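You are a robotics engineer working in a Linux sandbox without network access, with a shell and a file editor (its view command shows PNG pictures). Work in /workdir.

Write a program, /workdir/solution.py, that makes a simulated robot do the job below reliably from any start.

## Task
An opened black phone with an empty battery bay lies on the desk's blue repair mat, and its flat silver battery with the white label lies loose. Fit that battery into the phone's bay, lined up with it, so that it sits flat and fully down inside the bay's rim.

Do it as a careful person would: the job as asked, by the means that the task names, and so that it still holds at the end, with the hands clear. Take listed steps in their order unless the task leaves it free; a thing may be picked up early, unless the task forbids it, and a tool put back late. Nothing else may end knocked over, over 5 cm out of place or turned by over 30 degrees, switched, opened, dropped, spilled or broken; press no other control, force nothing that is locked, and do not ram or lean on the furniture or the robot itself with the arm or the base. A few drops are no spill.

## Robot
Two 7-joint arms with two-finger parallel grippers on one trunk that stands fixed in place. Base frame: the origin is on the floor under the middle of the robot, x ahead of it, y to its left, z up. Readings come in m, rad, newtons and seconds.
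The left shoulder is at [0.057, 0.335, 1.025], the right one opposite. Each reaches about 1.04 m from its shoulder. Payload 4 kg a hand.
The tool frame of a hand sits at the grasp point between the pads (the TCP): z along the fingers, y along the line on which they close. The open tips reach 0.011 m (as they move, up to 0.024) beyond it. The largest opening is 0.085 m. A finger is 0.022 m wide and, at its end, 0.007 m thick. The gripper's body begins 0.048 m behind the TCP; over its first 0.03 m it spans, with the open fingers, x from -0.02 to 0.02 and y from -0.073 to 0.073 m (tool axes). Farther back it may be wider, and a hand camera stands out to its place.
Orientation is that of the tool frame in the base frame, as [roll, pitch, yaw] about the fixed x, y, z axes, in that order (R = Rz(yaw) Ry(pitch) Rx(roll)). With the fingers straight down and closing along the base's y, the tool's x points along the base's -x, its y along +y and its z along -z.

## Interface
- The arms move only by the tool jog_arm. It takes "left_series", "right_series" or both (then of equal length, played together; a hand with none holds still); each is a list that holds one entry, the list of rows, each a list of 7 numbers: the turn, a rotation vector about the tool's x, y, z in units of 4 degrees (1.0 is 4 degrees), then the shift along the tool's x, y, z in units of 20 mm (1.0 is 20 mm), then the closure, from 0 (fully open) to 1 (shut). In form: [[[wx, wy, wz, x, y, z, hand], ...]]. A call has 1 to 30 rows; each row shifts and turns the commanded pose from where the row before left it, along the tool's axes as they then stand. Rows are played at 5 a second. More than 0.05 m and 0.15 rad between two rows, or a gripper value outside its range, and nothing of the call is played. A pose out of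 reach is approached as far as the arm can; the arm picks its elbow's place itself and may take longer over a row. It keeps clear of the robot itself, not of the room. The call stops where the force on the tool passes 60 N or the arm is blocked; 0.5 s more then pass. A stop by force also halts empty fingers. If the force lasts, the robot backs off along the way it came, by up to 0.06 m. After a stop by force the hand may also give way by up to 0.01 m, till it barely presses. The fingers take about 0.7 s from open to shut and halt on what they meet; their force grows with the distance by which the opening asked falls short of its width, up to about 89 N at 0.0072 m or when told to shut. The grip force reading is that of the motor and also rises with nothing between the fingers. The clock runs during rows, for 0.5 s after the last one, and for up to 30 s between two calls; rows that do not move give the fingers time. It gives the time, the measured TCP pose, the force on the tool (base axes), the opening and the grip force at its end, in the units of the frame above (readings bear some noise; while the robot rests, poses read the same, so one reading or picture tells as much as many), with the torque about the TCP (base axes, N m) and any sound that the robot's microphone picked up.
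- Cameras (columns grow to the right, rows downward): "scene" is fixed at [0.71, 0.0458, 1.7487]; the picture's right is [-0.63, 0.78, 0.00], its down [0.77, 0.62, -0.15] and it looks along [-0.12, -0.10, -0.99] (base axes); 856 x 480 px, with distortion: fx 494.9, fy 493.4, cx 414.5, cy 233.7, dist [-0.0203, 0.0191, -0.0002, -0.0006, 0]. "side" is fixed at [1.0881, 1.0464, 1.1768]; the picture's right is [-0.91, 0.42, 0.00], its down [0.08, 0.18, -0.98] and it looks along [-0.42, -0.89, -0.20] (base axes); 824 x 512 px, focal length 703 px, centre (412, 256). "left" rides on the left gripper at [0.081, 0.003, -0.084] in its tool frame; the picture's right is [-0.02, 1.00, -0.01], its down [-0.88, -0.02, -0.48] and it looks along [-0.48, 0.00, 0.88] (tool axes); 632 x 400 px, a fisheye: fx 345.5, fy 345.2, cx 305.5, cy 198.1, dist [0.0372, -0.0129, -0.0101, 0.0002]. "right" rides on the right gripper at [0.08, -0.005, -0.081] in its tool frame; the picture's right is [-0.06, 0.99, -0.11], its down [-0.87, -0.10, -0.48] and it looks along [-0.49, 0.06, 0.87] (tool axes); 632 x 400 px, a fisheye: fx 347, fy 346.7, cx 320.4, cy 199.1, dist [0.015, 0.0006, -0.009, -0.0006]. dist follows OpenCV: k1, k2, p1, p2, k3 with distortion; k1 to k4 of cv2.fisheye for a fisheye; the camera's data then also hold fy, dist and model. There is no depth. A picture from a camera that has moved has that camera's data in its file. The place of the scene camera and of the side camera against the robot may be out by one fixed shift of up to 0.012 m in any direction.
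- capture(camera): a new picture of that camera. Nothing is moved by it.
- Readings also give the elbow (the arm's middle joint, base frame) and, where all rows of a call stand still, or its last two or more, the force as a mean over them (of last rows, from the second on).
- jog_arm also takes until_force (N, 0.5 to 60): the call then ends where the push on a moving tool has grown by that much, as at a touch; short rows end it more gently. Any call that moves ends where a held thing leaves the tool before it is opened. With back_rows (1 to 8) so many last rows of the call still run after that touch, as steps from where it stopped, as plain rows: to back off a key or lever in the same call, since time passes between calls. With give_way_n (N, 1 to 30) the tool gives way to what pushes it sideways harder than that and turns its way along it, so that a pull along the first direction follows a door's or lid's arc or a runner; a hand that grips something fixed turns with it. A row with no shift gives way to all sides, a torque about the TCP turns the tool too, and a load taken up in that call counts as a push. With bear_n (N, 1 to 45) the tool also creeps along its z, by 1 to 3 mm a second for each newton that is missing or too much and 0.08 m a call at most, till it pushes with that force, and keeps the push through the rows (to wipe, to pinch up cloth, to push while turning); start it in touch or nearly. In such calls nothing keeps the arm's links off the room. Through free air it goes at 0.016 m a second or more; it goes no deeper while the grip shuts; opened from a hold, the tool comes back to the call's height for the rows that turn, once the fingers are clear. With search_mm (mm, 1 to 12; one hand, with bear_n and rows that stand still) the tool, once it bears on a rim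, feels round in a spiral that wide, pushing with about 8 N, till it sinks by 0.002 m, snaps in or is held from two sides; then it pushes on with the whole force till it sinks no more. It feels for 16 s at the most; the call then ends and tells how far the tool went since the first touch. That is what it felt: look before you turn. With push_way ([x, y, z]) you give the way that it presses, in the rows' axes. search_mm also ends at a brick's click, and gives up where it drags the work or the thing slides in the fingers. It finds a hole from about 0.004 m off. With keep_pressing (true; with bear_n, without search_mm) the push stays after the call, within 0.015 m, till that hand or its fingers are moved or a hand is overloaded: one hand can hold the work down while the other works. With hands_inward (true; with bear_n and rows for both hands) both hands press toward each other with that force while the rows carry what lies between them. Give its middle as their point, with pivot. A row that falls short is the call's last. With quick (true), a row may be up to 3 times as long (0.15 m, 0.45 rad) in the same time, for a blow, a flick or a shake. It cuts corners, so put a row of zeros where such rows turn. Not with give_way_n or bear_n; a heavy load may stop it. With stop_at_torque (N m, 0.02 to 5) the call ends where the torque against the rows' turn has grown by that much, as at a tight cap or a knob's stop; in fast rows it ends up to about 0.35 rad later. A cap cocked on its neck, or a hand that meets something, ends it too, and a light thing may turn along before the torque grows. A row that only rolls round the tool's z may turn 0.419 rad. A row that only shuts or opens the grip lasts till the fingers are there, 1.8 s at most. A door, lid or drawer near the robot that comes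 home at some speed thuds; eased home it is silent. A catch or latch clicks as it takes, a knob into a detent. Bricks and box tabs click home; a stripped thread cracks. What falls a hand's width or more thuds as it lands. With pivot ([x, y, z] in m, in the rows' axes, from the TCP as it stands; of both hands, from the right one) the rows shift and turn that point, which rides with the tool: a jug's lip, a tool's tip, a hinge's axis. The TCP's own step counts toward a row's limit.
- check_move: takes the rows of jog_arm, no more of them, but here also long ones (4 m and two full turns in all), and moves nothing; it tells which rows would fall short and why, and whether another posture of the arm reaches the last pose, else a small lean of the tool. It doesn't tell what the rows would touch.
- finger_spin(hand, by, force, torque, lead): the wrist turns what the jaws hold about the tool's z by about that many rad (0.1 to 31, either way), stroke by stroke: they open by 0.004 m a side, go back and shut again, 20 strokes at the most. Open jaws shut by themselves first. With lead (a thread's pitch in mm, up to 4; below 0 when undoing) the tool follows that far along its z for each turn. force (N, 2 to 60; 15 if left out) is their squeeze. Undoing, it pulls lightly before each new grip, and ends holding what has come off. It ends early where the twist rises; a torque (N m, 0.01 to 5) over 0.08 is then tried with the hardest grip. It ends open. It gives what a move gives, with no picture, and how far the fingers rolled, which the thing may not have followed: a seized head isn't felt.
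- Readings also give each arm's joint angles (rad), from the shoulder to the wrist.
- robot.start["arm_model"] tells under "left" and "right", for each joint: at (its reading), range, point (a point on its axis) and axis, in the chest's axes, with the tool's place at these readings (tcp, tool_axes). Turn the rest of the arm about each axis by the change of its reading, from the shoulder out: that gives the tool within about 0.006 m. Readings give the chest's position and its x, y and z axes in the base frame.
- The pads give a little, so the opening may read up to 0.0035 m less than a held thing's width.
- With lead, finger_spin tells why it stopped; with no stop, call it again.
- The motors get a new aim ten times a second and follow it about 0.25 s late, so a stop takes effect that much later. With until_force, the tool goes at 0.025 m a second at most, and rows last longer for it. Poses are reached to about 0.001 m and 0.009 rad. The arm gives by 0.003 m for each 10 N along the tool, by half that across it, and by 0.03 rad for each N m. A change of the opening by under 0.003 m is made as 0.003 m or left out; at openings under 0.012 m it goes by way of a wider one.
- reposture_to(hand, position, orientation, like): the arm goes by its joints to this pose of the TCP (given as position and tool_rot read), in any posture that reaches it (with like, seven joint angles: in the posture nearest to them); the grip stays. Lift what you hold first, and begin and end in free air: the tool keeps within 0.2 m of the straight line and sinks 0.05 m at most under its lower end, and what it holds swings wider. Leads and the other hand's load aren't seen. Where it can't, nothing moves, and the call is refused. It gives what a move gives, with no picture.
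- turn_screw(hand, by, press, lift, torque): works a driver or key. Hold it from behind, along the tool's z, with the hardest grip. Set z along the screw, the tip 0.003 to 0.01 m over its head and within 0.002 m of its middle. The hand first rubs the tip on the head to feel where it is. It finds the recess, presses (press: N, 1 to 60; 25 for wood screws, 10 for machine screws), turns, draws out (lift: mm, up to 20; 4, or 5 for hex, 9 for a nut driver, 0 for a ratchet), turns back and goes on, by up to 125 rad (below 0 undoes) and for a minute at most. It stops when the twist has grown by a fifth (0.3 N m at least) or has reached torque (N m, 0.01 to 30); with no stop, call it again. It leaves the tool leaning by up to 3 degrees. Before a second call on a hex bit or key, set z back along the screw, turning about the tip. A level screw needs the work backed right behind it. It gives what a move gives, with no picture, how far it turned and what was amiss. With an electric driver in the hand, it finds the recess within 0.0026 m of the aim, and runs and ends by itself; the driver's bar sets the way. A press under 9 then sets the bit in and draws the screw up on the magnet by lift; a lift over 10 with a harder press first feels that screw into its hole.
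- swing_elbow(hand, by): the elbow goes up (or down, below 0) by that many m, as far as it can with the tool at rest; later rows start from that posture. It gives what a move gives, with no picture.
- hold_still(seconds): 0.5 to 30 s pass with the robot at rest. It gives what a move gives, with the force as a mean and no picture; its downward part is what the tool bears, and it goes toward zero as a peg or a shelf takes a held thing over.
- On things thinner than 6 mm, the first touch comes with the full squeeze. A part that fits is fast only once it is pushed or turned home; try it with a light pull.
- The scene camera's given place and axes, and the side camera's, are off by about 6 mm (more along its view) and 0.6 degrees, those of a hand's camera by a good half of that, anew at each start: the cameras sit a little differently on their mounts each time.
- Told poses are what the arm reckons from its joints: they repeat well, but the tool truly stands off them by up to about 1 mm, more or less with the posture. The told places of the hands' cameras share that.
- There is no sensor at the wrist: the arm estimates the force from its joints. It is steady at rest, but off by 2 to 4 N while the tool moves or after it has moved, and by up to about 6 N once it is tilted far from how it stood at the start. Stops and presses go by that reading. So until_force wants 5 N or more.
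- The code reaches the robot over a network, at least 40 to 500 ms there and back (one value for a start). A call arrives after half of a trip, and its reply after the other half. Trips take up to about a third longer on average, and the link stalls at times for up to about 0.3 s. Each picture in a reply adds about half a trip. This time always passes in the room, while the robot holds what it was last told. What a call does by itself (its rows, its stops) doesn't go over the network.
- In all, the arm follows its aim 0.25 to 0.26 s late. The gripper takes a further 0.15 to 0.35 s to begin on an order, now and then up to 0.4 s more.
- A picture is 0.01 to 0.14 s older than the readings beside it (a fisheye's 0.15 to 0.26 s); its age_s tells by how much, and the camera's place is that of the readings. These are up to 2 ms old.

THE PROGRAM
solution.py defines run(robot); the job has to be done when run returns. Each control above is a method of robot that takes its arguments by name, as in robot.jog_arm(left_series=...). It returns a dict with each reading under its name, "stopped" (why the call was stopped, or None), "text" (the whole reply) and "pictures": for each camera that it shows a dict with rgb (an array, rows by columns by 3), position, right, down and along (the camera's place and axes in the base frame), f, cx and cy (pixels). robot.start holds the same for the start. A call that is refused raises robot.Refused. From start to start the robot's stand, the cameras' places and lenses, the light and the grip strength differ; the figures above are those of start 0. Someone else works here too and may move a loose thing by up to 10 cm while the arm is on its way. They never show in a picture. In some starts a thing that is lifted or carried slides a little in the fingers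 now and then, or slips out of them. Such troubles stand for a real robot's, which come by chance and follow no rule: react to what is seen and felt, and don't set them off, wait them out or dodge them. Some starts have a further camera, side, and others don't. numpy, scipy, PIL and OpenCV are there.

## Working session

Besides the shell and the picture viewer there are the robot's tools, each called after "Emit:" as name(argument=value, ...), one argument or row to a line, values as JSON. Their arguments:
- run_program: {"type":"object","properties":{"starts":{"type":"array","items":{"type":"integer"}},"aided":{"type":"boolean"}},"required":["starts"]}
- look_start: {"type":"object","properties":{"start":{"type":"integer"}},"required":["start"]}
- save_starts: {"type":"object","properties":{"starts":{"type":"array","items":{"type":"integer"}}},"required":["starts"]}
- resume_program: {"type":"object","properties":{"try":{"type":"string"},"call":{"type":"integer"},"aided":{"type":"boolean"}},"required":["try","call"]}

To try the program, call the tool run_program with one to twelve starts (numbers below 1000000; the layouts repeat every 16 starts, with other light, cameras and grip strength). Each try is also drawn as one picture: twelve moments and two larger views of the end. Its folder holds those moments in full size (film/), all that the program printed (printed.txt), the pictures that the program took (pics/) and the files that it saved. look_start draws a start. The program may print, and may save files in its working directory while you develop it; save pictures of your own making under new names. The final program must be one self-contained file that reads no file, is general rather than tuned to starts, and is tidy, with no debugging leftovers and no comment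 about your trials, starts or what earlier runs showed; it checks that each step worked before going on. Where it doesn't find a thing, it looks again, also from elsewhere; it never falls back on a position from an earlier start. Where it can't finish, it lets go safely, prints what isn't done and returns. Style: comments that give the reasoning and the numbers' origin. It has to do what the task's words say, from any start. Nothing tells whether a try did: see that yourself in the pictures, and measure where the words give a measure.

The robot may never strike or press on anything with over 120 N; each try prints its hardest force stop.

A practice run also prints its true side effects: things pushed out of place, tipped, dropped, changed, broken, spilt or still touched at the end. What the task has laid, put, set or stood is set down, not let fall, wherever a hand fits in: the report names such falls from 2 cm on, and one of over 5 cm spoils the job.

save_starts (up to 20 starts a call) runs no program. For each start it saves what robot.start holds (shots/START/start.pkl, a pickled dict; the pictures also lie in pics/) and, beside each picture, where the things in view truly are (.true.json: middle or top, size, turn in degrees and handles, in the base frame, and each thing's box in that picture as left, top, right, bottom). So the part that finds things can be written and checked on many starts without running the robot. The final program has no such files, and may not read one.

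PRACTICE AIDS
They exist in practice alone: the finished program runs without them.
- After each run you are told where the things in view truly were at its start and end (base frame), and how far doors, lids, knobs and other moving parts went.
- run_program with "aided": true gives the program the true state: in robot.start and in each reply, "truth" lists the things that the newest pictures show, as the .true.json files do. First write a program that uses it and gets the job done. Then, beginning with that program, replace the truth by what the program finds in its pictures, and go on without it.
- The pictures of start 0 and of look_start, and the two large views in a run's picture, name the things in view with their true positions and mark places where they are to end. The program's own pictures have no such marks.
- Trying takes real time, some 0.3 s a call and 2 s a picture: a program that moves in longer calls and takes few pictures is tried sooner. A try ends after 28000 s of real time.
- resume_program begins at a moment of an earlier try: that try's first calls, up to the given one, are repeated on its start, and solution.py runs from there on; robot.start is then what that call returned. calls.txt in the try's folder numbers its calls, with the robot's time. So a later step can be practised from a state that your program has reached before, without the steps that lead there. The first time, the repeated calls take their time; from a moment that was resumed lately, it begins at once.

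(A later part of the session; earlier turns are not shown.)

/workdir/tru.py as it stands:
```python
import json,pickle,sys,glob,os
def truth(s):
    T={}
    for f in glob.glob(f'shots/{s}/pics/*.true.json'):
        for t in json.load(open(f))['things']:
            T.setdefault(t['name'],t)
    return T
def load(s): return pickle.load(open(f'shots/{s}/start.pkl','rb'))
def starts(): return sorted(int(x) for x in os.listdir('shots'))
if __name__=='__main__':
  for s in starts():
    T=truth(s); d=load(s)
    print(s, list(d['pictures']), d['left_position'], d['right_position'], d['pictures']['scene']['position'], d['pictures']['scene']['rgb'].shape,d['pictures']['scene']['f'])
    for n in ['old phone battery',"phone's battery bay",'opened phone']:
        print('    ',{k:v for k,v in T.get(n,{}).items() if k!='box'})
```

Emit:
run_program(
  starts=[0],
  aided=true,
)

```text
start 0: the program ran to its end; ended at 170 s after 51 calls; force stops 0; side effects: none; picture: runs/006_start0/film.png
truly, at the start (base frame, m): old phone battery middle [0.864, 0.088, 0.82], turned -136.0 degrees; phone's battery bay top [0.729, 0.007, 0.819], turned -136.0 degrees; computer mouse middle [0.556, -0.246, 0.833], turned -131.0 degrees; curved paper cutting middle [0.58, -0.155, 0.817], its own corners [[0.566, -0.143, 0.817], [0.561, -0.145, 0.817], [0.59, -0.173, 0.817], [0.599, -0.161, 0.817]], 100% lying open; mouse pad middle [0.555, -0.277, 0.815], turned -136.0 degrees; plastic pry sheet middle [0.621, -0.197, 0.817], its own corners [[0.625, -0.164, 0.817], [0.588, -0.196, 0.817], [0.637, -0.241, 0.817], [0.665, -0.201, 0.817]], 100% lying open; pointed paper cutting middle [0.61, -0.263, 0.817], its own corners [[0.601, -0.251, 0.817], [0.591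, -0.261, 0.817], [0.624, -0.271, 0.817], [0.624, -0.27, 0.817]], 100% lying open; long paper cutting middle [0.668, -0.205, 0.816], its own corners [[0.666, -0.165, 0.814], [0.648, -0.241, 0.817], [0.66, -0.239, 0.817], [0.684, -0.181, 0.814]], 100% lying open; yellow-capped screwdriver middle [0.668, -0.085, 0.821], turned 157.0 degrees; bamboo toothbrush middle [0.704, -0.117, 0.824], turned -17.0 degrees; green screwdriver middle [0.7, -0.128, 0.821], turned 160.0 degrees; mouse cord middle [0.58, -0.421, 0.822]; opened phone middle [0.737, 0.015, 0.822], turned -136.0 degrees
truly, at the end (base frame, m): old phone battery middle [0.864, 0.088, 0.82], turned -136.0 degrees; phone's battery bay top [0.729, 0.007, 0.819], turned -136.0 degrees; opened phone middle [0.737, 0.015, 0.822], turned -136.0 degrees; yellow-capped screwdriver middle [0.668, -0.085, 0.821], turned 157.0 degrees; bamboo toothbrush middle [0.704, -0.117, 0.824], turned -17.0 degrees; green screwdriver middle [0.7, -0.128, 0.821], turned 160.0 degrees; silicone repair mat middle [0.89, -0.01, 0.819], turned -134.0 degrees; cased phone middle [0.876, -0.079, 0.896], turned -134.0 degrees; front camera module middle [0.799, -0.189, 0.819], turned -86.0 degrees; long paper cutting middle [0.668, -0.205, 0.816], its own corners [[0.666, -0.165, 0.814], [0.648, -0.241, 0.817], [0.66, -0.239, 0.817], [0.684, -0.181, 0.814]], 100% lying open; curved paper cutting middle [0.58, -0.155, 0.817], its own corners [[0.566, -0.143, 0.817], [0.561, -0.145, 0.817], [0.59, -0.173, 0.817], [0.599, -0.161, 0.817]], 100% lying open; SIM card middle [0.805, -0.205, 0.817], turned -114.0 degrees; plastic pry sheet middle [0.621, -0.197, 0.817], its own corners [[0.625, -0.164, 0.817], [0.588, -0.196, 0.817], [0.637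, -0.241, 0.817], [0.665, -0.201, 0.817]], 100% lying open; left desk drawer middle [0.894, -0.061, 0.712], slid to 0.0 (shut 0.0, open 0.322); bubble wrap sleeve middle [0.964, -0.002, 0.874], its own corners [[0.921, 0.06, 0.819], [0.897, -0.037, 0.819], [1.004, -0.063, 0.931], [1.028, 0.034, 0.932]], 76% lying open; side key strip middle [0.804, -0.214, 0.818], turned 172.0 degrees
truly, parts that move: column clamp knob turns from 0 (shut) to 90 (open) degrees: 0 at the start, 0 to 0 on the way, 0 at the end; microscope focus block slides from -88 (shut) to 104 (open) mm: -0.1 at the start, -0.1 to -0.1 on the way, -0.1 at the end; focus knob turns from -108 (shut) to 360 (open) degrees: -3.1 at the start, -3.1 to -3.1 on the way, -3.1 at the end; left desk drawer slides from 0 (shut) to 322 (open) mm: 0 at the start, 0 to 0 on the way, 0 at the end
6, 4.3]
x [0.7282, 0.0051, 0.8652] [3.142, -0.733, 0.768] [-1.0, 0.8, 4.3]
x [0.7281, 0.0051, 0.8651] [3.142, -0.733, 0.768] [-1.1, 0.9, 4.1]
-x [0.7281, 0.0051, 0.8651] [3.142, -0.733, 0.768] [-1.1, 0.9, 4.2]
-x [0.7281, 0.0051, 0.8651] [3.142, -0.733, 0.768] [-1.0, 0.8, 4.2]
-x [0.7281, 0.0051, 0.8651] [3.142, -0.733, 0.768] [-0.9, 0.8, 4.3]
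-x [0.7281, 0.0051, 0.8651] [3.142, -0.733, 0.768] [-1.0, 0.5, 4.4]
-x [0.7281, 0.0051, 0.8651] [3.142, -0.733, 0.768] [-1.1, 0.8, 4.2]
-x [0.7281, 0.0051, 0.8651] [3.142, -0.733, 0.768] [-1.1, 0.9, 4.4]
-x [0.7281, 0.0051, 0.8651] [3.142, -0.733, 0.768] [-1.0, 0.6, 4.4]
-x [0.7273, 0.004, 0.8651] [3.142, -0.733, 0.768] [-0.5, 1.5, 3.9]
y [0.7273, 0.0042, 0.8652] [3.142, -0.733, 0.768] [-0.5, 1.6, 4.0]
y [0.7273, 0.0057, 0.8651] [3.142, -0.733, 0.77] [-1.0, -1.0, 3.1]
y [0.7273, 0.0055, 0.8651] [3.142, -0.733, 0.768] [-0.8, -0.9, 3.2]
y [0.7273, 0.0055, 0.8651] [3.142, -0.733, 0.768] [-0.9, -0.8, 3.0]
y [0.7273, 0.0055, 0.8651] [3.142, -0.733, 0.768] [-0.8, -0.9, 3.3]
y [0.7273, 0.0055, 0.8651] [3.142, -0.733, 0.768] [-0.8, -0.9, 3.3]
y [0.7273, 0.0072, 0.8663] [3.142, -0.733, 0.77] [-0.6, -0.2, 2.5]
y [0.7274, 0.007, 0.8663] [3.142, -0.733, 0.768] [-0.6, -0.4, 2.5]
rz [0.7273, 0.007, 0.8662] [3.142, -0.733, 0.768] [-0.7, -0.3, 2.7]
rz [0.7275, 0.0067, 0.8662] [-3.141, -0.733, 0.777] [-1.4, 0.8, 2.5]
rz [0.7274, 0.007, 0.8662] [-3.141, -0.733, 0.777] [-1.1, 1.0, 2.4]
rz [0.7274, 0.007, 0.8663] [-3.141, -0.733, 0.777] [-1.2, 1.0, 2.6]
rz [0.7275, 0.0067, 0.8662] [-3.142, -0.733, 0.786] [0.4, -0.4, 3.2]
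rz [0.7275, 0.0068, 0.8662] [-3.142, -0.733, 0.786] [0.4, -0.1, 3.2]
rz [0.7274, 0.0069, 0.8663] [-3.142, -0.733, 0.786] [0.4, -0.3, 2.9]
rz [0.7276, 0.0068, 0.8663] [3.142, -0.733, 0.794] [-0.2, -0.7, 4.0]
rx [0.7275, 0.0068, 0.8662] [3.142, -0.733, 0.794] [-0.3, -0.9, 3.8]
rx [0.7274, 0.0068, 0.8662] [3.14, -0.742, 0.796] [0.1, 0.1, 4.1]
rx [0.7274, 0.0067, 0.8662] [3.14, -0.742, 0.796] [0.2, -0.1, 4.3]
rx [0.7276, 0.0065, 0.8662] [-3.131, -0.743, 0.787] [-0.4, 0.5, 4.0]
rx [0.7275, 0.0067, 0.8661] [-3.131, -0.743, 0.787] [-0.3, 0.6, 3.7]
rx [0.7275, 0.0067, 0.8661] [-3.131, -0.743, 0.787] [-0.5, 0.4, 3.9]
rx [0.7272, 0.0068, 0.866] [-3.131, -0.75, 0.789] [-0.6, 1.5, 4.8]
rx [0.7276, 0.0065, 0.8661] [-3.12, -0.752, 0.78] [0.1, 0.3, 4.5]
[0.7274, 0.0066, 0.866] [-3.12, -0.752, 0.78]
[0.7274, 0.0066, 0.866] [-3.12, -0.752, 0.78]
[0.7274, 0.0066, 0.866] [-3.12, -0.752, 0.78]
[0.7274, 0.0066, 0.866] [-3.12, -0.752, 0.78]
```

```bash
cd /workdir; head -15 runs/006_start0/printed.txt | cut -c1-120; python3 -c "
import cv2,numpy as np
a=cv2.imread('runs/004_start0/film/03_12s.png'); b=cv2.imread('runs/004_start0/film/04_17s.png'); print(a.shape)
h,w=a.shape[:2]
f=lambda a:cv2.resize(a[int(h*.45):,int(w*.22):int(w*.55)],(640,600),interpolation=cv2.INTER_CUBIC)
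cv2.imwrite('pics/t.png',np.hstack([f(a),f(b)]))
import pickle
L=pickle.load(open('runs/004_start0/log.pkl','rb'))
for t in L[-1][1]['truth']:
  if any(k in t['name'] for k in ['knob','micro','cased','bubble','mat']): print(t)
from tru import *
for s in (6,7,11,9):
  for n,t in truth(s).items():
    if any(k in n for k in ['knob','micro','bottle','cover','back']): print(s,t)
"
```

```text
bay100 t 4.9 err [-0.12 -0.11 -0.74] [ 0.9  5.1 -1.2] F [-0.6, 0.8, 3.4] w 0.0852 0.1 None [] [0.286, 0.749, -0.113, 1.3
bay25 t 6.2 err [ 0.58 -0.51  1.36] [ 0.5 -0.9 -0.2] F [-1.5, 1.3, 3.4] w 0.0852 0.1 None [] [0.209, 0.867, -0.25, 1.44,
x [0.7265, 0.0041, 0.8658] [3.142, -0.733, 0.768] [-0.9, 0.9, 3.9]
x [0.7271, 0.0048, 0.8646] [3.142, -0.733, 0.77] [-0.7, 1.0, 4.5]
x [0.7272, 0.0047, 0.8649] [3.142, -0.733, 0.77] [-0.5, 0.7, 4.2]
x [0.7272, 0.0047, 0.8649] [3.142, -0.733, 0.768] [-0.6, 0.7, 4.4]
x [0.7272, 0.0047, 0.8648] [3.142, -0.733, 0.768] [-0.6, 0.7, 4.5]
x [0.7272, 0.0047, 0.8649] [3.142, -0.733, 0.768] [-0.6, 0.9, 4.5]
x [0.7272, 0.0047, 0.8649] [3.142, -0.733, 0.768] [-0.6, 0.7, 4.6]
x [0.7272, 0.0047, 0.8648] [3.142, -0.733, 0.768] [-0.7, 0.9, 4.4]
x [0.7286, 0.0054, 0.8653] [3.142, -0.733, 0.768] [-0.9, 0.2, 4.0]
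x [0.7282, 0.0051, 0.8652] [3.142, -0.733, 0.768] [-1.0, 0.6, 4.3]
x [0.7282, 0.0051, 0.8652] [3.142, -0.733, 0.768] [-1.0, 0.8, 4.3]
x [0.7281, 0.0051, 0.8651] [3.142, -0.733, 0.768] [-1.1, 0.9, 4.1]
-x [0.7281, 0.0051, 0.8651] [3.142, -0.733, 0.768] [-1.1, 0.9, 4.2]
(400, 640, 3)
{'name': 'silicone repair mat', 'centre': [0.89, -0.01, 0.819], 'size': [0.467, 0.312, 0.012], 'yaw': -134.0, 'tilt': 0, 'foot_top_z': [0.813, 0.825]}
{'name': 'cased phone', 'centre': [0.876, -0.079, 0.896], 'size': [0.081, 0.16, 0.01], 'yaw': -134.0, 'tilt': 78, 'foot_top_z': [0.817, 0.975]}
{'name': 'bubble wrap sleeve', 'centre': [0.964, -0.002, 0.874], 'corners': [[1.004, -0.063, 0.931], [1.028, 0.034, 0.932], [0.921, 0.06, 0.819], [0.897, -0.037, 0.819]], 'top_z': 0.932, 'own_corners': [[0.921, 0.06, 0.819], [0.897, -0.037, 0.819], [1.004, -0.063, 0.931], [1.028, 0.034, 0.932]], 'lies_open': 0.76}
7 {'name': 'microscope focus block', 'centre': [0.789, 0.534, 1.017], 'moves': 'slides', 'axis': [0.0, 0.0, 1.0], 'now': -0.0001, 'shut_open': [-0.089, 0.105], 'box': [728, 195, 824, 288]}
7 {'name': 'column clamp knob', 'centre': [0.782, 0.46, 0.995], 'handles': [[0.781, 0.459, 0.995]], 'moves': 'turns', 'axis': [-0.12, -0.99, 0.0], 'pivot': [0.783, 0.471, 0.995], 'now': 0.0, 'shut_open': [0.0, 90.0], 'box': [741, 249, 790, 290]}
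11 {'name': 'microscope focus block', 'centre': [0.758, 0.521, 0.892], 'moves': 'slides', 'axis': [0.0, 0.0, 1.0], 'now': -0.0001, 'shut_open': [-0.079, 0.093], 'box': [710, 231, 824, 344]}
11 {'name': 'column clamp knob', 'centre': [0.753, 0.455, 0.873], 'handles': [[0.752, 0.454, 0.873]], 'moves': 'turns', 'axis': [-0.1, -0.99, 0.0], 'pivot': [0.753, 0.465, 0.873], 'now': 0.0, 'shut_open': [0.0, 90.0], 'box': [714, 302, 759, 344]}
11 {'name': 'focus knob', 'centre': [0.759, 0.535, 0.872], 'handles': [[0.698, 0.541, 0.872], [0.82, 0.528, 0.872]], 'moves': 'turns', 'axis': [0.99, -0.1, 0.0], 'pivot': [0.755, 0.535, 0.872], 'now': -3.5, 'shut_open': [-108.0, 360.0], 'box': [694, 259, 824, 339]}
11 {'name': 'alcohol bottle cap', 'centre': [0.659, 0.769, 0.88], 'size': [0.034, 0.032, 0.024], 'yaw': -6.0, 'tilt': 0, 'foot_top_z': [0.868, 0.892], 'box': [744, 203, 766, 227]}
9 {'name': 'column clamp knob', 'centre': [0.845, -0.245, 0.901], 'handles': [[0.845, -0.246, 0.901]], 'moves': 'turns', 'axis': [-0.77, -0.64, 0.0], 'pivot': [0.853, -0.239, 0.901], 'now': 0.0, 'shut_open': [0.0, 90.0]}
```

View /workdir/pics/t.png

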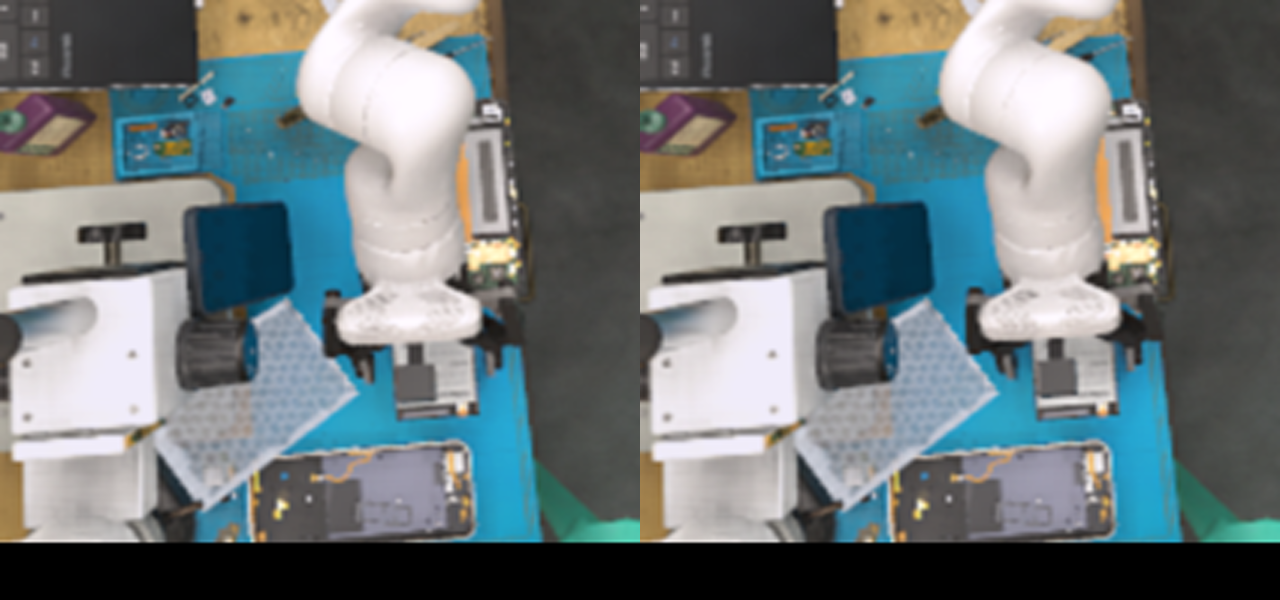

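```bash
cd /workdir; cat > exp_head.py <<'E'
import numpy as np, pickle
from scipy.spatial.transform import Rotation as Ro
Z=np.array([0,0,1.])
def tool(yaw,th):
    u=np.array([np.cos(yaw),np.sin(yaw),0])
    z=np.sin(th)*u-np.cos(th)*Z; x=np.cos(th)*u+np.sin(th)*Z
    return np.stack([x,np.cross(z,x),z],1)
LOG=[]
class Arm:
    def __init__(s,robot,h):
        s.robot=robot; s.h=h; s.take(robot.start); s.c=0.0; s.cp=s.p.copy(); s.cR=s.R.copy()
    def take(s,r):
        s.r=r; s.p=np.array(r[s.h+'_position']); s.R=Ro.from_euler('xyz',r[s.h+'_tool_rot']).as_matrix()
    def cap(s,tag,cam=None):
        r=s.robot.capture(camera=cam or s.h); LOG.append(dict(tag=tag,pic=r['pictures'][cam or s.h],p=s.p,R=s.R,w=s.r[s.h+'_width'],truth=r.get('truth')))
    def go(s,p,R,c=None,step=0.03,turn=0.12,tag='',hold=0,quiet=False,**kw):
        if c is not None: s.c=c
        w=Ro.from_matrix(s.cR.T@R).as_rotvec(); d=p-s.cp
        n=int(max(1,np.ceil(np.linalg.norm(d)/step),np.ceil(np.linalg.norm(w)/turn)))
        rows=[]; Q=s.cR
        for i in range(n):
            rows.append([*map(float,w/n/np.radians(4)),*map(float,Q.T@d/n/0.02),s.c]); Q=Q@Ro.from_rotvec(w/n).as_matrix()
        rows+= [[0,0,0,0,0,0,s.c]]*hold
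        r=s.robot.jog_arm(**{s.h+'_series':[rows]},**kw); s.take(r)
        if r['stopped']: 
            e=d/np.linalg.norm(d); s.cp=s.cp+e*((s.p-s.cp)@e)
        else: s.cp=np.array(p); s.cR=R
        LOG.append(dict(tag=tag,p=s.p,R=s.R,cp=s.cp,cR=s.cR,F=r[s.h+'_ft_force'],q=r[s.h+'_joint angles'],w=r[s.h+'_width']))
        if not quiet: print(tag,'t',r['time_s'],'err',np.round((s.p-p)*1e3,2),np.round(Ro.from_matrix(s.R@R.T).as_rotvec()*1e3,1),'F',r[s.h+'_ft_force'],'w',r[s.h+'_width'],r[s.h+'_grip_force'],bool(r['stopped']),s.p)
        return r
def run(robot):
  try:
    T={t['name']:t for t in robot.start['truth']}
    a=T['old phone battery']; b=T["phone's battery bay"]; y=np.radians(b['yaw']+180)
    B=np.array(b['top']); C=np.array(a['centre'])
    A=Arm(robot,'right' if B[1]<0.3 else 'left'); R=tool(y,np.radians(42)); off=R@[0.011,0,-0.018]
    u=np.array([np.cos(y),np.sin(y),0]); v=np.cross(Z,u)
    body(robot,A,B,C,R,off,y,u,v)
  finally:
    pickle.dump(LOG,open('log.pkl','wb'))
E
cat exp_head.py - > solution.py <<'E'
def body(robot,A,B,C,R,off,y,u,v):
    A.go(B+off+0.10*Z,R,tag='bay100')
    P=C+off+0.02*Z
    A.go(P,R,tag='bat')
    for k in range(3):
        e=np.eye(3)[k]
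        for i in list(range(1,21))+list(range(19,-1,-1)): A.go(P+0.00025*i*e,R,tag='s%d'%k,quiet=True)
    for i in range(8):
        A.go(P+0.005*Z,R,tag='hi',quiet=True); A.go(P,R,tag='lo',quiet=True)
    for i in range(8):
        A.go(P+0.005*Z,R,tag='hi',quiet=True); A.go(P,R,tag='los',step=0.0005,quiet=True)
    A.cap('end')
E
```

```text
(no output)
```

Emit:
run_program(
  starts=[0],
  aided=true,
)

```text
start 0: the program ran to its end; ended at 165 s after 155 calls; force stops 0; side effects: none; picture: runs/007_start0/film.png
truly, at the start (base frame, m): old phone battery middle [0.864, 0.088, 0.82], turned -136.0 degrees; phone's battery bay top [0.729, 0.007, 0.819], turned -136.0 degrees; computer mouse middle [0.556, -0.246, 0.833], turned -131.0 degrees; curved paper cutting middle [0.58, -0.155, 0.817], its own corners [[0.566, -0.143, 0.817], [0.561, -0.145, 0.817], [0.59, -0.173, 0.817], [0.599, -0.161, 0.817]], 100% lying open; mouse pad middle [0.555, -0.277, 0.815], turned -136.0 degrees; plastic pry sheet middle [0.621, -0.197, 0.817], its own corners [[0.625, -0.164, 0.817], [0.588, -0.196, 0.817], [0.637, -0.241, 0.817], [0.665, -0.201, 0.817]], 100% lying open; pointed paper cutting middle [0.61, -0.263, 0.817], its own corners [[0.601, -0.251, 0.817], [0.591, -0.261, 0.817], [0.624, -0.271, 0.817], [0.624, -0.27, 0.817]], 100% lying open; long paper cutting middle [0.668, -0.205, 0.816], its own corners [[0.666, -0.165, 0.814], [0.648, -0.241, 0.817], [0.66, -0.239, 0.817], [0.684, -0.181, 0.814]], 100% lying open; yellow-capped screwdriver middle [0.668, -0.085, 0.821], turned 157.0 degrees; bamboo toothbrush middle [0.704, -0.117, 0.824], turned -17.0 degrees; green screwdriver middle [0.7, -0.128, 0.821], turned 160.0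 degrees; mouse cord middle [0.58, -0.421, 0.822]; opened phone middle [0.737, 0.015, 0.822], turned -136.0 degrees
truly, at the end (base frame, m): old phone battery middle [0.864, 0.088, 0.82], turned -136.0 degrees; phone's battery bay top [0.729, 0.007, 0.819], turned -136.0 degrees; silicone repair mat middle [0.89, -0.01, 0.819], turned -134.0 degrees; bubble wrap sleeve middle [0.964, -0.002, 0.874], its own corners [[0.921, 0.06, 0.819], [0.897, -0.037, 0.819], [1.004, -0.063, 0.931], [1.028, 0.034, 0.932]], 76% lying open; phone back cover middle [0.984, 0.118, 0.821], turned -135.0 degrees; opened phone middle [0.737, 0.015, 0.822], turned -136.0 degrees; SIM tray middle [0.985, 0.14, 0.819], turned -147.0 degrees; cased phone middle [0.876, -0.079, 0.896], turned -134.0 degrees; flux bottle cap middle [0.97, -0.078, 0.871], turned -136.0 degrees; flux bottle middle [0.97, -0.078, 0.849], turned -136.0 degrees; spare logic board middle [1.039, 0.018, 0.818], turned -133.0 degrees; camera module middle [1.052, 0.039, 0.819], turned 54.0 degrees; left desk drawer middle [0.894, -0.061, 0.712], slid to 0.0 (shut 0.0, open 0.322); alcohol bottle middle [1.049, 0.195, 0.904], turned -46.0 degrees; spare charging board middle [1.077, 0.061, 0.819], turned -158.0 degrees; focus knob middle [0.967, -0.078, 0.982], turned to -3.1 degrees (shut -108.0, open 360.0)
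truly, parts that move: column clamp knob turns from 0 (shut) to 90 (open) degrees: 0 at the start, 0 to 0 on the way, 0 at the end; microscope focus block slides from -88 (shut) to 104 (open) mm: -0.1 at the start, -0.1 to -0.1 on the way, -0.1 at the end; focus knob turns from -108 (shut) to 360 (open) degrees: -3.1 at the start, -3.1 to -3.1 on the way, -3.1 at the end; left desk drawer slides from 0 (shut) to 322 (open) mm: 0 at the start, 0 to 0 on the way, 0 at the end; right screw box lid turns from 0 (shut) to 110 (open) degrees: -0 at the start, -0 to -0 on the way, -0 at the end
bay100 t 4.9 err [-0.12 -0.11 -0.74] [ 0.9  5.1 -1.2] F [-0.6, 0.8, 3.4] w 0.0852 0.1 False [0.7261 0.0042 0.939 ]
bat t 6.8 err [-0.22  1.19 -0.54] [-2.3  6.2  2.5] F [-0.3, 0.4, 4.6] w 0.0852 0.1 False [0.861  0.0865 0.8602]
```

```bash
cd /workdir; python3 - <<'E'
import pickle,numpy as np,glob
L=pickle.load(open(sorted(glob.glob('runs/*/log.pkl'))[-1],'rb'))
P=L[1]['cp']; last=None; print(P)
for e in L[1:-1]:
    if last is None or np.abs(e['p']-last).max()>0.00035:
        print(e['tag'],np.round((e['cp']-P)*1e3,2),np.round((e['p']-P)*1e3,1),'err',np.round((e['p']-e['cp'])*1e3,1))
    last=e['p']
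E
```

```text
[0.86121633 0.08531184 0.86073704]
bat [0. 0. 0.] [-0.2  1.2 -0.5] err [-0.2  1.2 -0.5]
s0 [0.25 0.   0.  ] [-0.1  0.5 -0.4] err [-0.4  0.5 -0.4]
s0 [1. 0. 0.] [ 0.5 -0.5 -0.5] err [-0.5 -0.5 -0.5]
s0 [1.25 0.   0.  ] [ 1.2  0.3 -0.6] err [-0.1  0.3 -0.6]
s0 [2.25 0.   0.  ] [ 2.  -0.7 -0.6] err [-0.3 -0.7 -0.6]
s0 [2.75 0.   0.  ] [ 2.6  0.2 -0.4] err [-0.2  0.2 -0.4]
s0 [3.25 0.   0.  ] [ 3.2 -0.5 -0.3] err [-0.1 -0.5 -0.3]
s0 [3.5 0.  0. ] [ 3.1 -0.5 -0.8] err [-0.4 -0.5 -0.8]
s0 [4.25 0.   0.  ] [ 3.9  0.3 -0. ] err [-0.4  0.3 -0. ]
s0 [4.5 0.  0. ] [ 3.8  0.3 -0.7] err [-0.7  0.3 -0.7]
s0 [4.75 0.   0.  ] [ 4.7 -0.6 -0.7] err [-0.1 -0.6 -0.7]
s0 [4. 0. 0.] [ 3.8  0.6 -0.8] err [-0.2  0.6 -0.8]
s0 [3.75 0.   0.  ] [ 3.1 -0.3 -0.5] err [-0.7 -0.3 -0.5]
s0 [2.5 0.  0. ] [ 2.4  0.5 -0.4] err [-0.1  0.5 -0.4]
s0 [2. 0. 0.] [ 1.7 -0.4 -0.5] err [-0.3 -0.4 -0.5]
s0 [1.25 0.   0.  ] [ 0.9  0.6 -0.6] err [-0.4  0.6 -0.6]
s0 [0.5 0.  0. ] [ 0.2  0.1 -0.3] err [-0.3  0.1 -0.3]
s1 [0.   0.25 0.  ] [-0.4  0.9 -0.4] err [-0.4  0.6 -0.4]
s1 [0.   1.25 0.  ] [-0.4  2.2 -0.6] err [-0.4  0.9 -0.6]
s1 [0.  2.5 0. ] [-0.9  3.  -0.5] err [-0.9  0.5 -0.5]
s1 [0.   3.25 0.  ] [-0.2  3.6 -0.4] err [-0.2  0.3 -0.4]
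s1 [0.   3.75 0.  ] [-0.8  4.4 -0.6] err [-0.8  0.6 -0.6]
s1 [0. 5. 0.] [-1.7  5.3 -0.5] err [-1.7  0.3 -0.5]
s1 [0.  4.5 0. ] [-0.6  4.3 -0.4] err [-0.6 -0.2 -0.4]
s1 [0.   3.25 0.  ] [-0.1  3.3 -0.3] err [-0.1  0.  -0.3]
s1 [0.  2.5 0. ] [-0.8  2.9 -0.2] err [-0.8  0.4 -0.2]
s1 [0. 2. 0.] [-0.4  1.8 -0.9] err [-0.4 -0.2 -0.9]
s1 [0.   0.75 0.  ] [-0.4  0.9  0.2] err [-0.4  0.1  0.2]
s1 [0.  0.5 0. ] [-0.5  0.9 -0.2] err [-0.5  0.4 -0.2]
s1 [0. 0. 0.] [ 0.2  0.3 -0. ] err [ 0.2  0.3 -0. ]
s2 [0. 0. 1.] [0.1 0.1 0.6] err [ 0.1  0.1 -0.4]
s2 [0.   0.   1.25] [-0.1 -0.   1.6] err [-0.1 -0.   0.3]
s2 [0.   0.   2.25] [-0.   0.2  2.6] err [-0.   0.2  0.3]
s2 [0.   0.   3.25] [-0.1  0.2  3.4] err [-0.1  0.2  0.1]
s2 [0. 0. 4.] [-0.1  0.3  4.6] err [-0.1  0.3  0.6]
s2 [0. 0. 5.] [-0.   0.1  5.7] err [-0.   0.1  0.7]
s2 [0.  0.  4.5] [-0.   0.3  4.5] err [-0.   0.3 -0. ]
s2 [0.  0.  3.5] [-0.1  0.2  3.4] err [-0.1  0.2 -0.1]
s2 [0.   0.   2.75] [-0.   0.5  2.3] err [-0.   0.5 -0.5]
s2 [0.   0.   1.75] [-0.2  0.3  1.4] err [-0.2  0.3 -0.4]
s2 [0. 0. 1.] [-0.2  0.2  0.3] err [-0.2  0.2 -0.7]
s2 [0.   0.   0.75] [-0.1  0.3  0.7] err [-0.1  0.3 -0.1]
s2 [0.  0.  0.5] [-0.1  0.3 -0.2] err [-0.1  0.3 -0.7]
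hi [0. 0. 5.] [-0.5  0.5  5.1] err [-0.5  0.5  0.1]
lo [0. 0. 0.] [-0.1  0.4 -0.4] err [-0.1  0.4 -0.4]
hi [0. 0. 5.] [-0.1  0.5  5.3] err [-0.1  0.5  0.3]
lo [0. 0. 0.] [ 0.2  0.5 -0.1] err [ 0.2  0.5 -0.1]
hi [0. 0. 5.] [-0.6  0.4  4.9] err [-0.6  0.4 -0.1]
lo [0. 0. 0.] [-0.3  0.5 -0.7] err [-0.3  0.5 -0.7]
hi [0. 0. 5.] [-0.4  0.4  4.8] err [-0.4  0.4 -0.2]
lo [0. 0. 0.] [-0.3  0.4 -0. ] err [-0.3  0.4 -0. ]
hi [0. 0. 5.] [-0.6  0.5  4.6] err [-0.6  0.5 -0.4]
lo [0. 0. 0.] [-0.2  0.5 -0.7] err [-0.2  0.5 -0.7]
hi [0. 0. 5.] [-0.6  0.3  5.1] err [-0.6  0.3  0.1]
lo [0. 0. 0.] [-0.5  0.5 -0.7] err [-0.5  0.5 -0.7]
hi [0. 0. 5.] [-0.5  0.4  4.9] err [-0.5  0.4 -0.1]
lo [0. 0. 0.] [-0.2  0.6 -0.8] err [-0.2  0.6 -0.8]
hi [0. 0. 5.] [-0.2  0.7  5.2] err [-0.2  0.7  0.2]
lo [0. 0. 0.] [-0.1  0.6 -0.8] err [-0.1  0.6 -0.8]
hi [0. 0. 5.] [-0.3  0.7  4.7] err [-0.3  0.7 -0.3]
los [0. 0. 0.] [-0.6  0.4 -0.2] err [-0.6  0.4 -0.2]
hi [0. 0. 5.] [-0.3 -0.4  4.8] err [-0.3 -0.4 -0.2]
los [0. 0. 0.] [-0.3 -0.  -0.1] err [-0.3 -0.  -0.1]
hi [0. 0. 5.] [-0.5 -0.3  4.7] err [-0.5 -0.3 -0.3]
los [0. 0. 0.] [-0.3 -0.1 -0.1] err [-0.3 -0.1 -0.1]
hi [0. 0. 5.] [-0.4 -0.2  5. ] err [-0.4 -0.2 -0. ]
los [0. 0. 0.] [-1.1 -0.1  0.8] err [-1.1 -0.1  0.8]
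hi [0. 0. 5.] [-0.9 -0.3  6.1] err [-0.9 -0.3  1.1]
los [0. 0. 0.] [-1.2 -0.   1. ] err [-1.2 -0.   1. ]
hi [0. 0. 5.] [-1.  -0.3  5.8] err [-1.  -0.3  0.8]
los [0. 0. 0.] [-1.3 -0.2  1.3] err [-1.3 -0.2  1.3]
hi [0. 0. 5.] [-0.9 -0.9  6.6] err [-0.9 -0.9  1.6]
los [0. 0. 0.] [-1.3 -0.7  1.2] err [-1.3 -0.7  1.2]
hi [0. 0. 5.] [-1.4 -0.8  6.3] err [-1.4 -0.8  1.3]
los [0. 0. 0.] [-1.5 -0.5  1.6] err [-1.5 -0.5  1.6]
```

```bash
cd /workdir; cat exp_head.py - > solution.py <<'E'
def body(robot,A,B,C,R,off,y,u,v):
    S={}
    def cap(tag):
        A.cap(tag)
        for t in LOG[-1]['truth']:
            if t['name'] in ('old phone battery',"phone's battery bay"):
                k='C' if 'centre' in t else 'B'; new=(np.array(t.get('centre',t.get('top'))),np.radians(t['yaw']+180))
                if k in S and not S.get('held') and np.linalg.norm(S[k][0]-new[0])>0.004: print('MOVED',k,tag,S[k],new)
                S[k]=new
    def pose(k,h,th=42,dy=0):
        R=tool(S[k][1]+dy,np.radians(th)); return S[k][0]+R@[0.011,0,-0.018]+h*Z,R
    S['B']=(B,y); S['C']=(C,y)
    q=dict(quiet=True)
    A.go(*pose('B',0.12),**q); cap('B120')
    A.go(*pose('B',0.02),**q); cap('B20')
    if B[1]>0.3:
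        for th,dy in ((20,0),(55,0),(20,0.9),(45,0.9),(20,0),(20,-1.0),(45,-1.0),(10,-1.57),(42,0)):
            if dy>0 and th>30: continue
            A.go(*pose('B',0.025,th,dy),**q); cap('Bv')
        A.go(*pose('C',0.025),**q)
        for th,dy in ((20,0),(20,-1.0),(45,-1.0),(10,-1.57),(42,0)):
            A.go(*pose('C',0.025,th,dy),**q); cap('Cv')
    A.go(*pose('C',0.06),**q); cap('C60')
    A.go(*pose('C',0.015),**q); cap('C15')
    A.go(*pose('C',0.005),**q); cap('C5')
    P,R=pose('C',-0.02)
    for c in (0.0,0.06,0.12):
        A.go(A.cp,R,c=c,**q)
        A.go(P,R,tag='touch',step=0.001,until_force=6); z=A.p[2]
        A.go(A.cp+0.007*Z,R,**q)
    P[2]=z+0.004
    A.go(P,R,**q)
    A.go(P,R,c=0.3,**q)
    A.go(P,R,c=1-(A.r[A.h+'_width']-0.005)/0.085,tag='grip'); cap('grip'); S['held']=1
    P=A.cp.copy(); rel=R.T@(S['C'][0]-P)
    A.go(P+0.022*Z,R,tag='lift',step=0.005); cap('lift')
    R=pose('B',0)[1]; D=S['B'][0]-R@rel; D[2]=P[2]
    A.go(D+0.022*Z,R,tag='over',step=0.015); cap('over')
    A.go(D+0.012*Z,R,step=0.005,**q); cap('low')
    A.go(D-0.002*Z,R,tag='touch',step=0.001,until_force=6); cap('rim')
    A.go(A.cp+0.001*Z,R,**q)
    A.go(A.cp,R,c=0.1,hold=3,**q)
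    A.go(A.cp+0.01*Z,R,c=0,**q); cap('after'); print('END',S)
E
```

```text
(no output)
```

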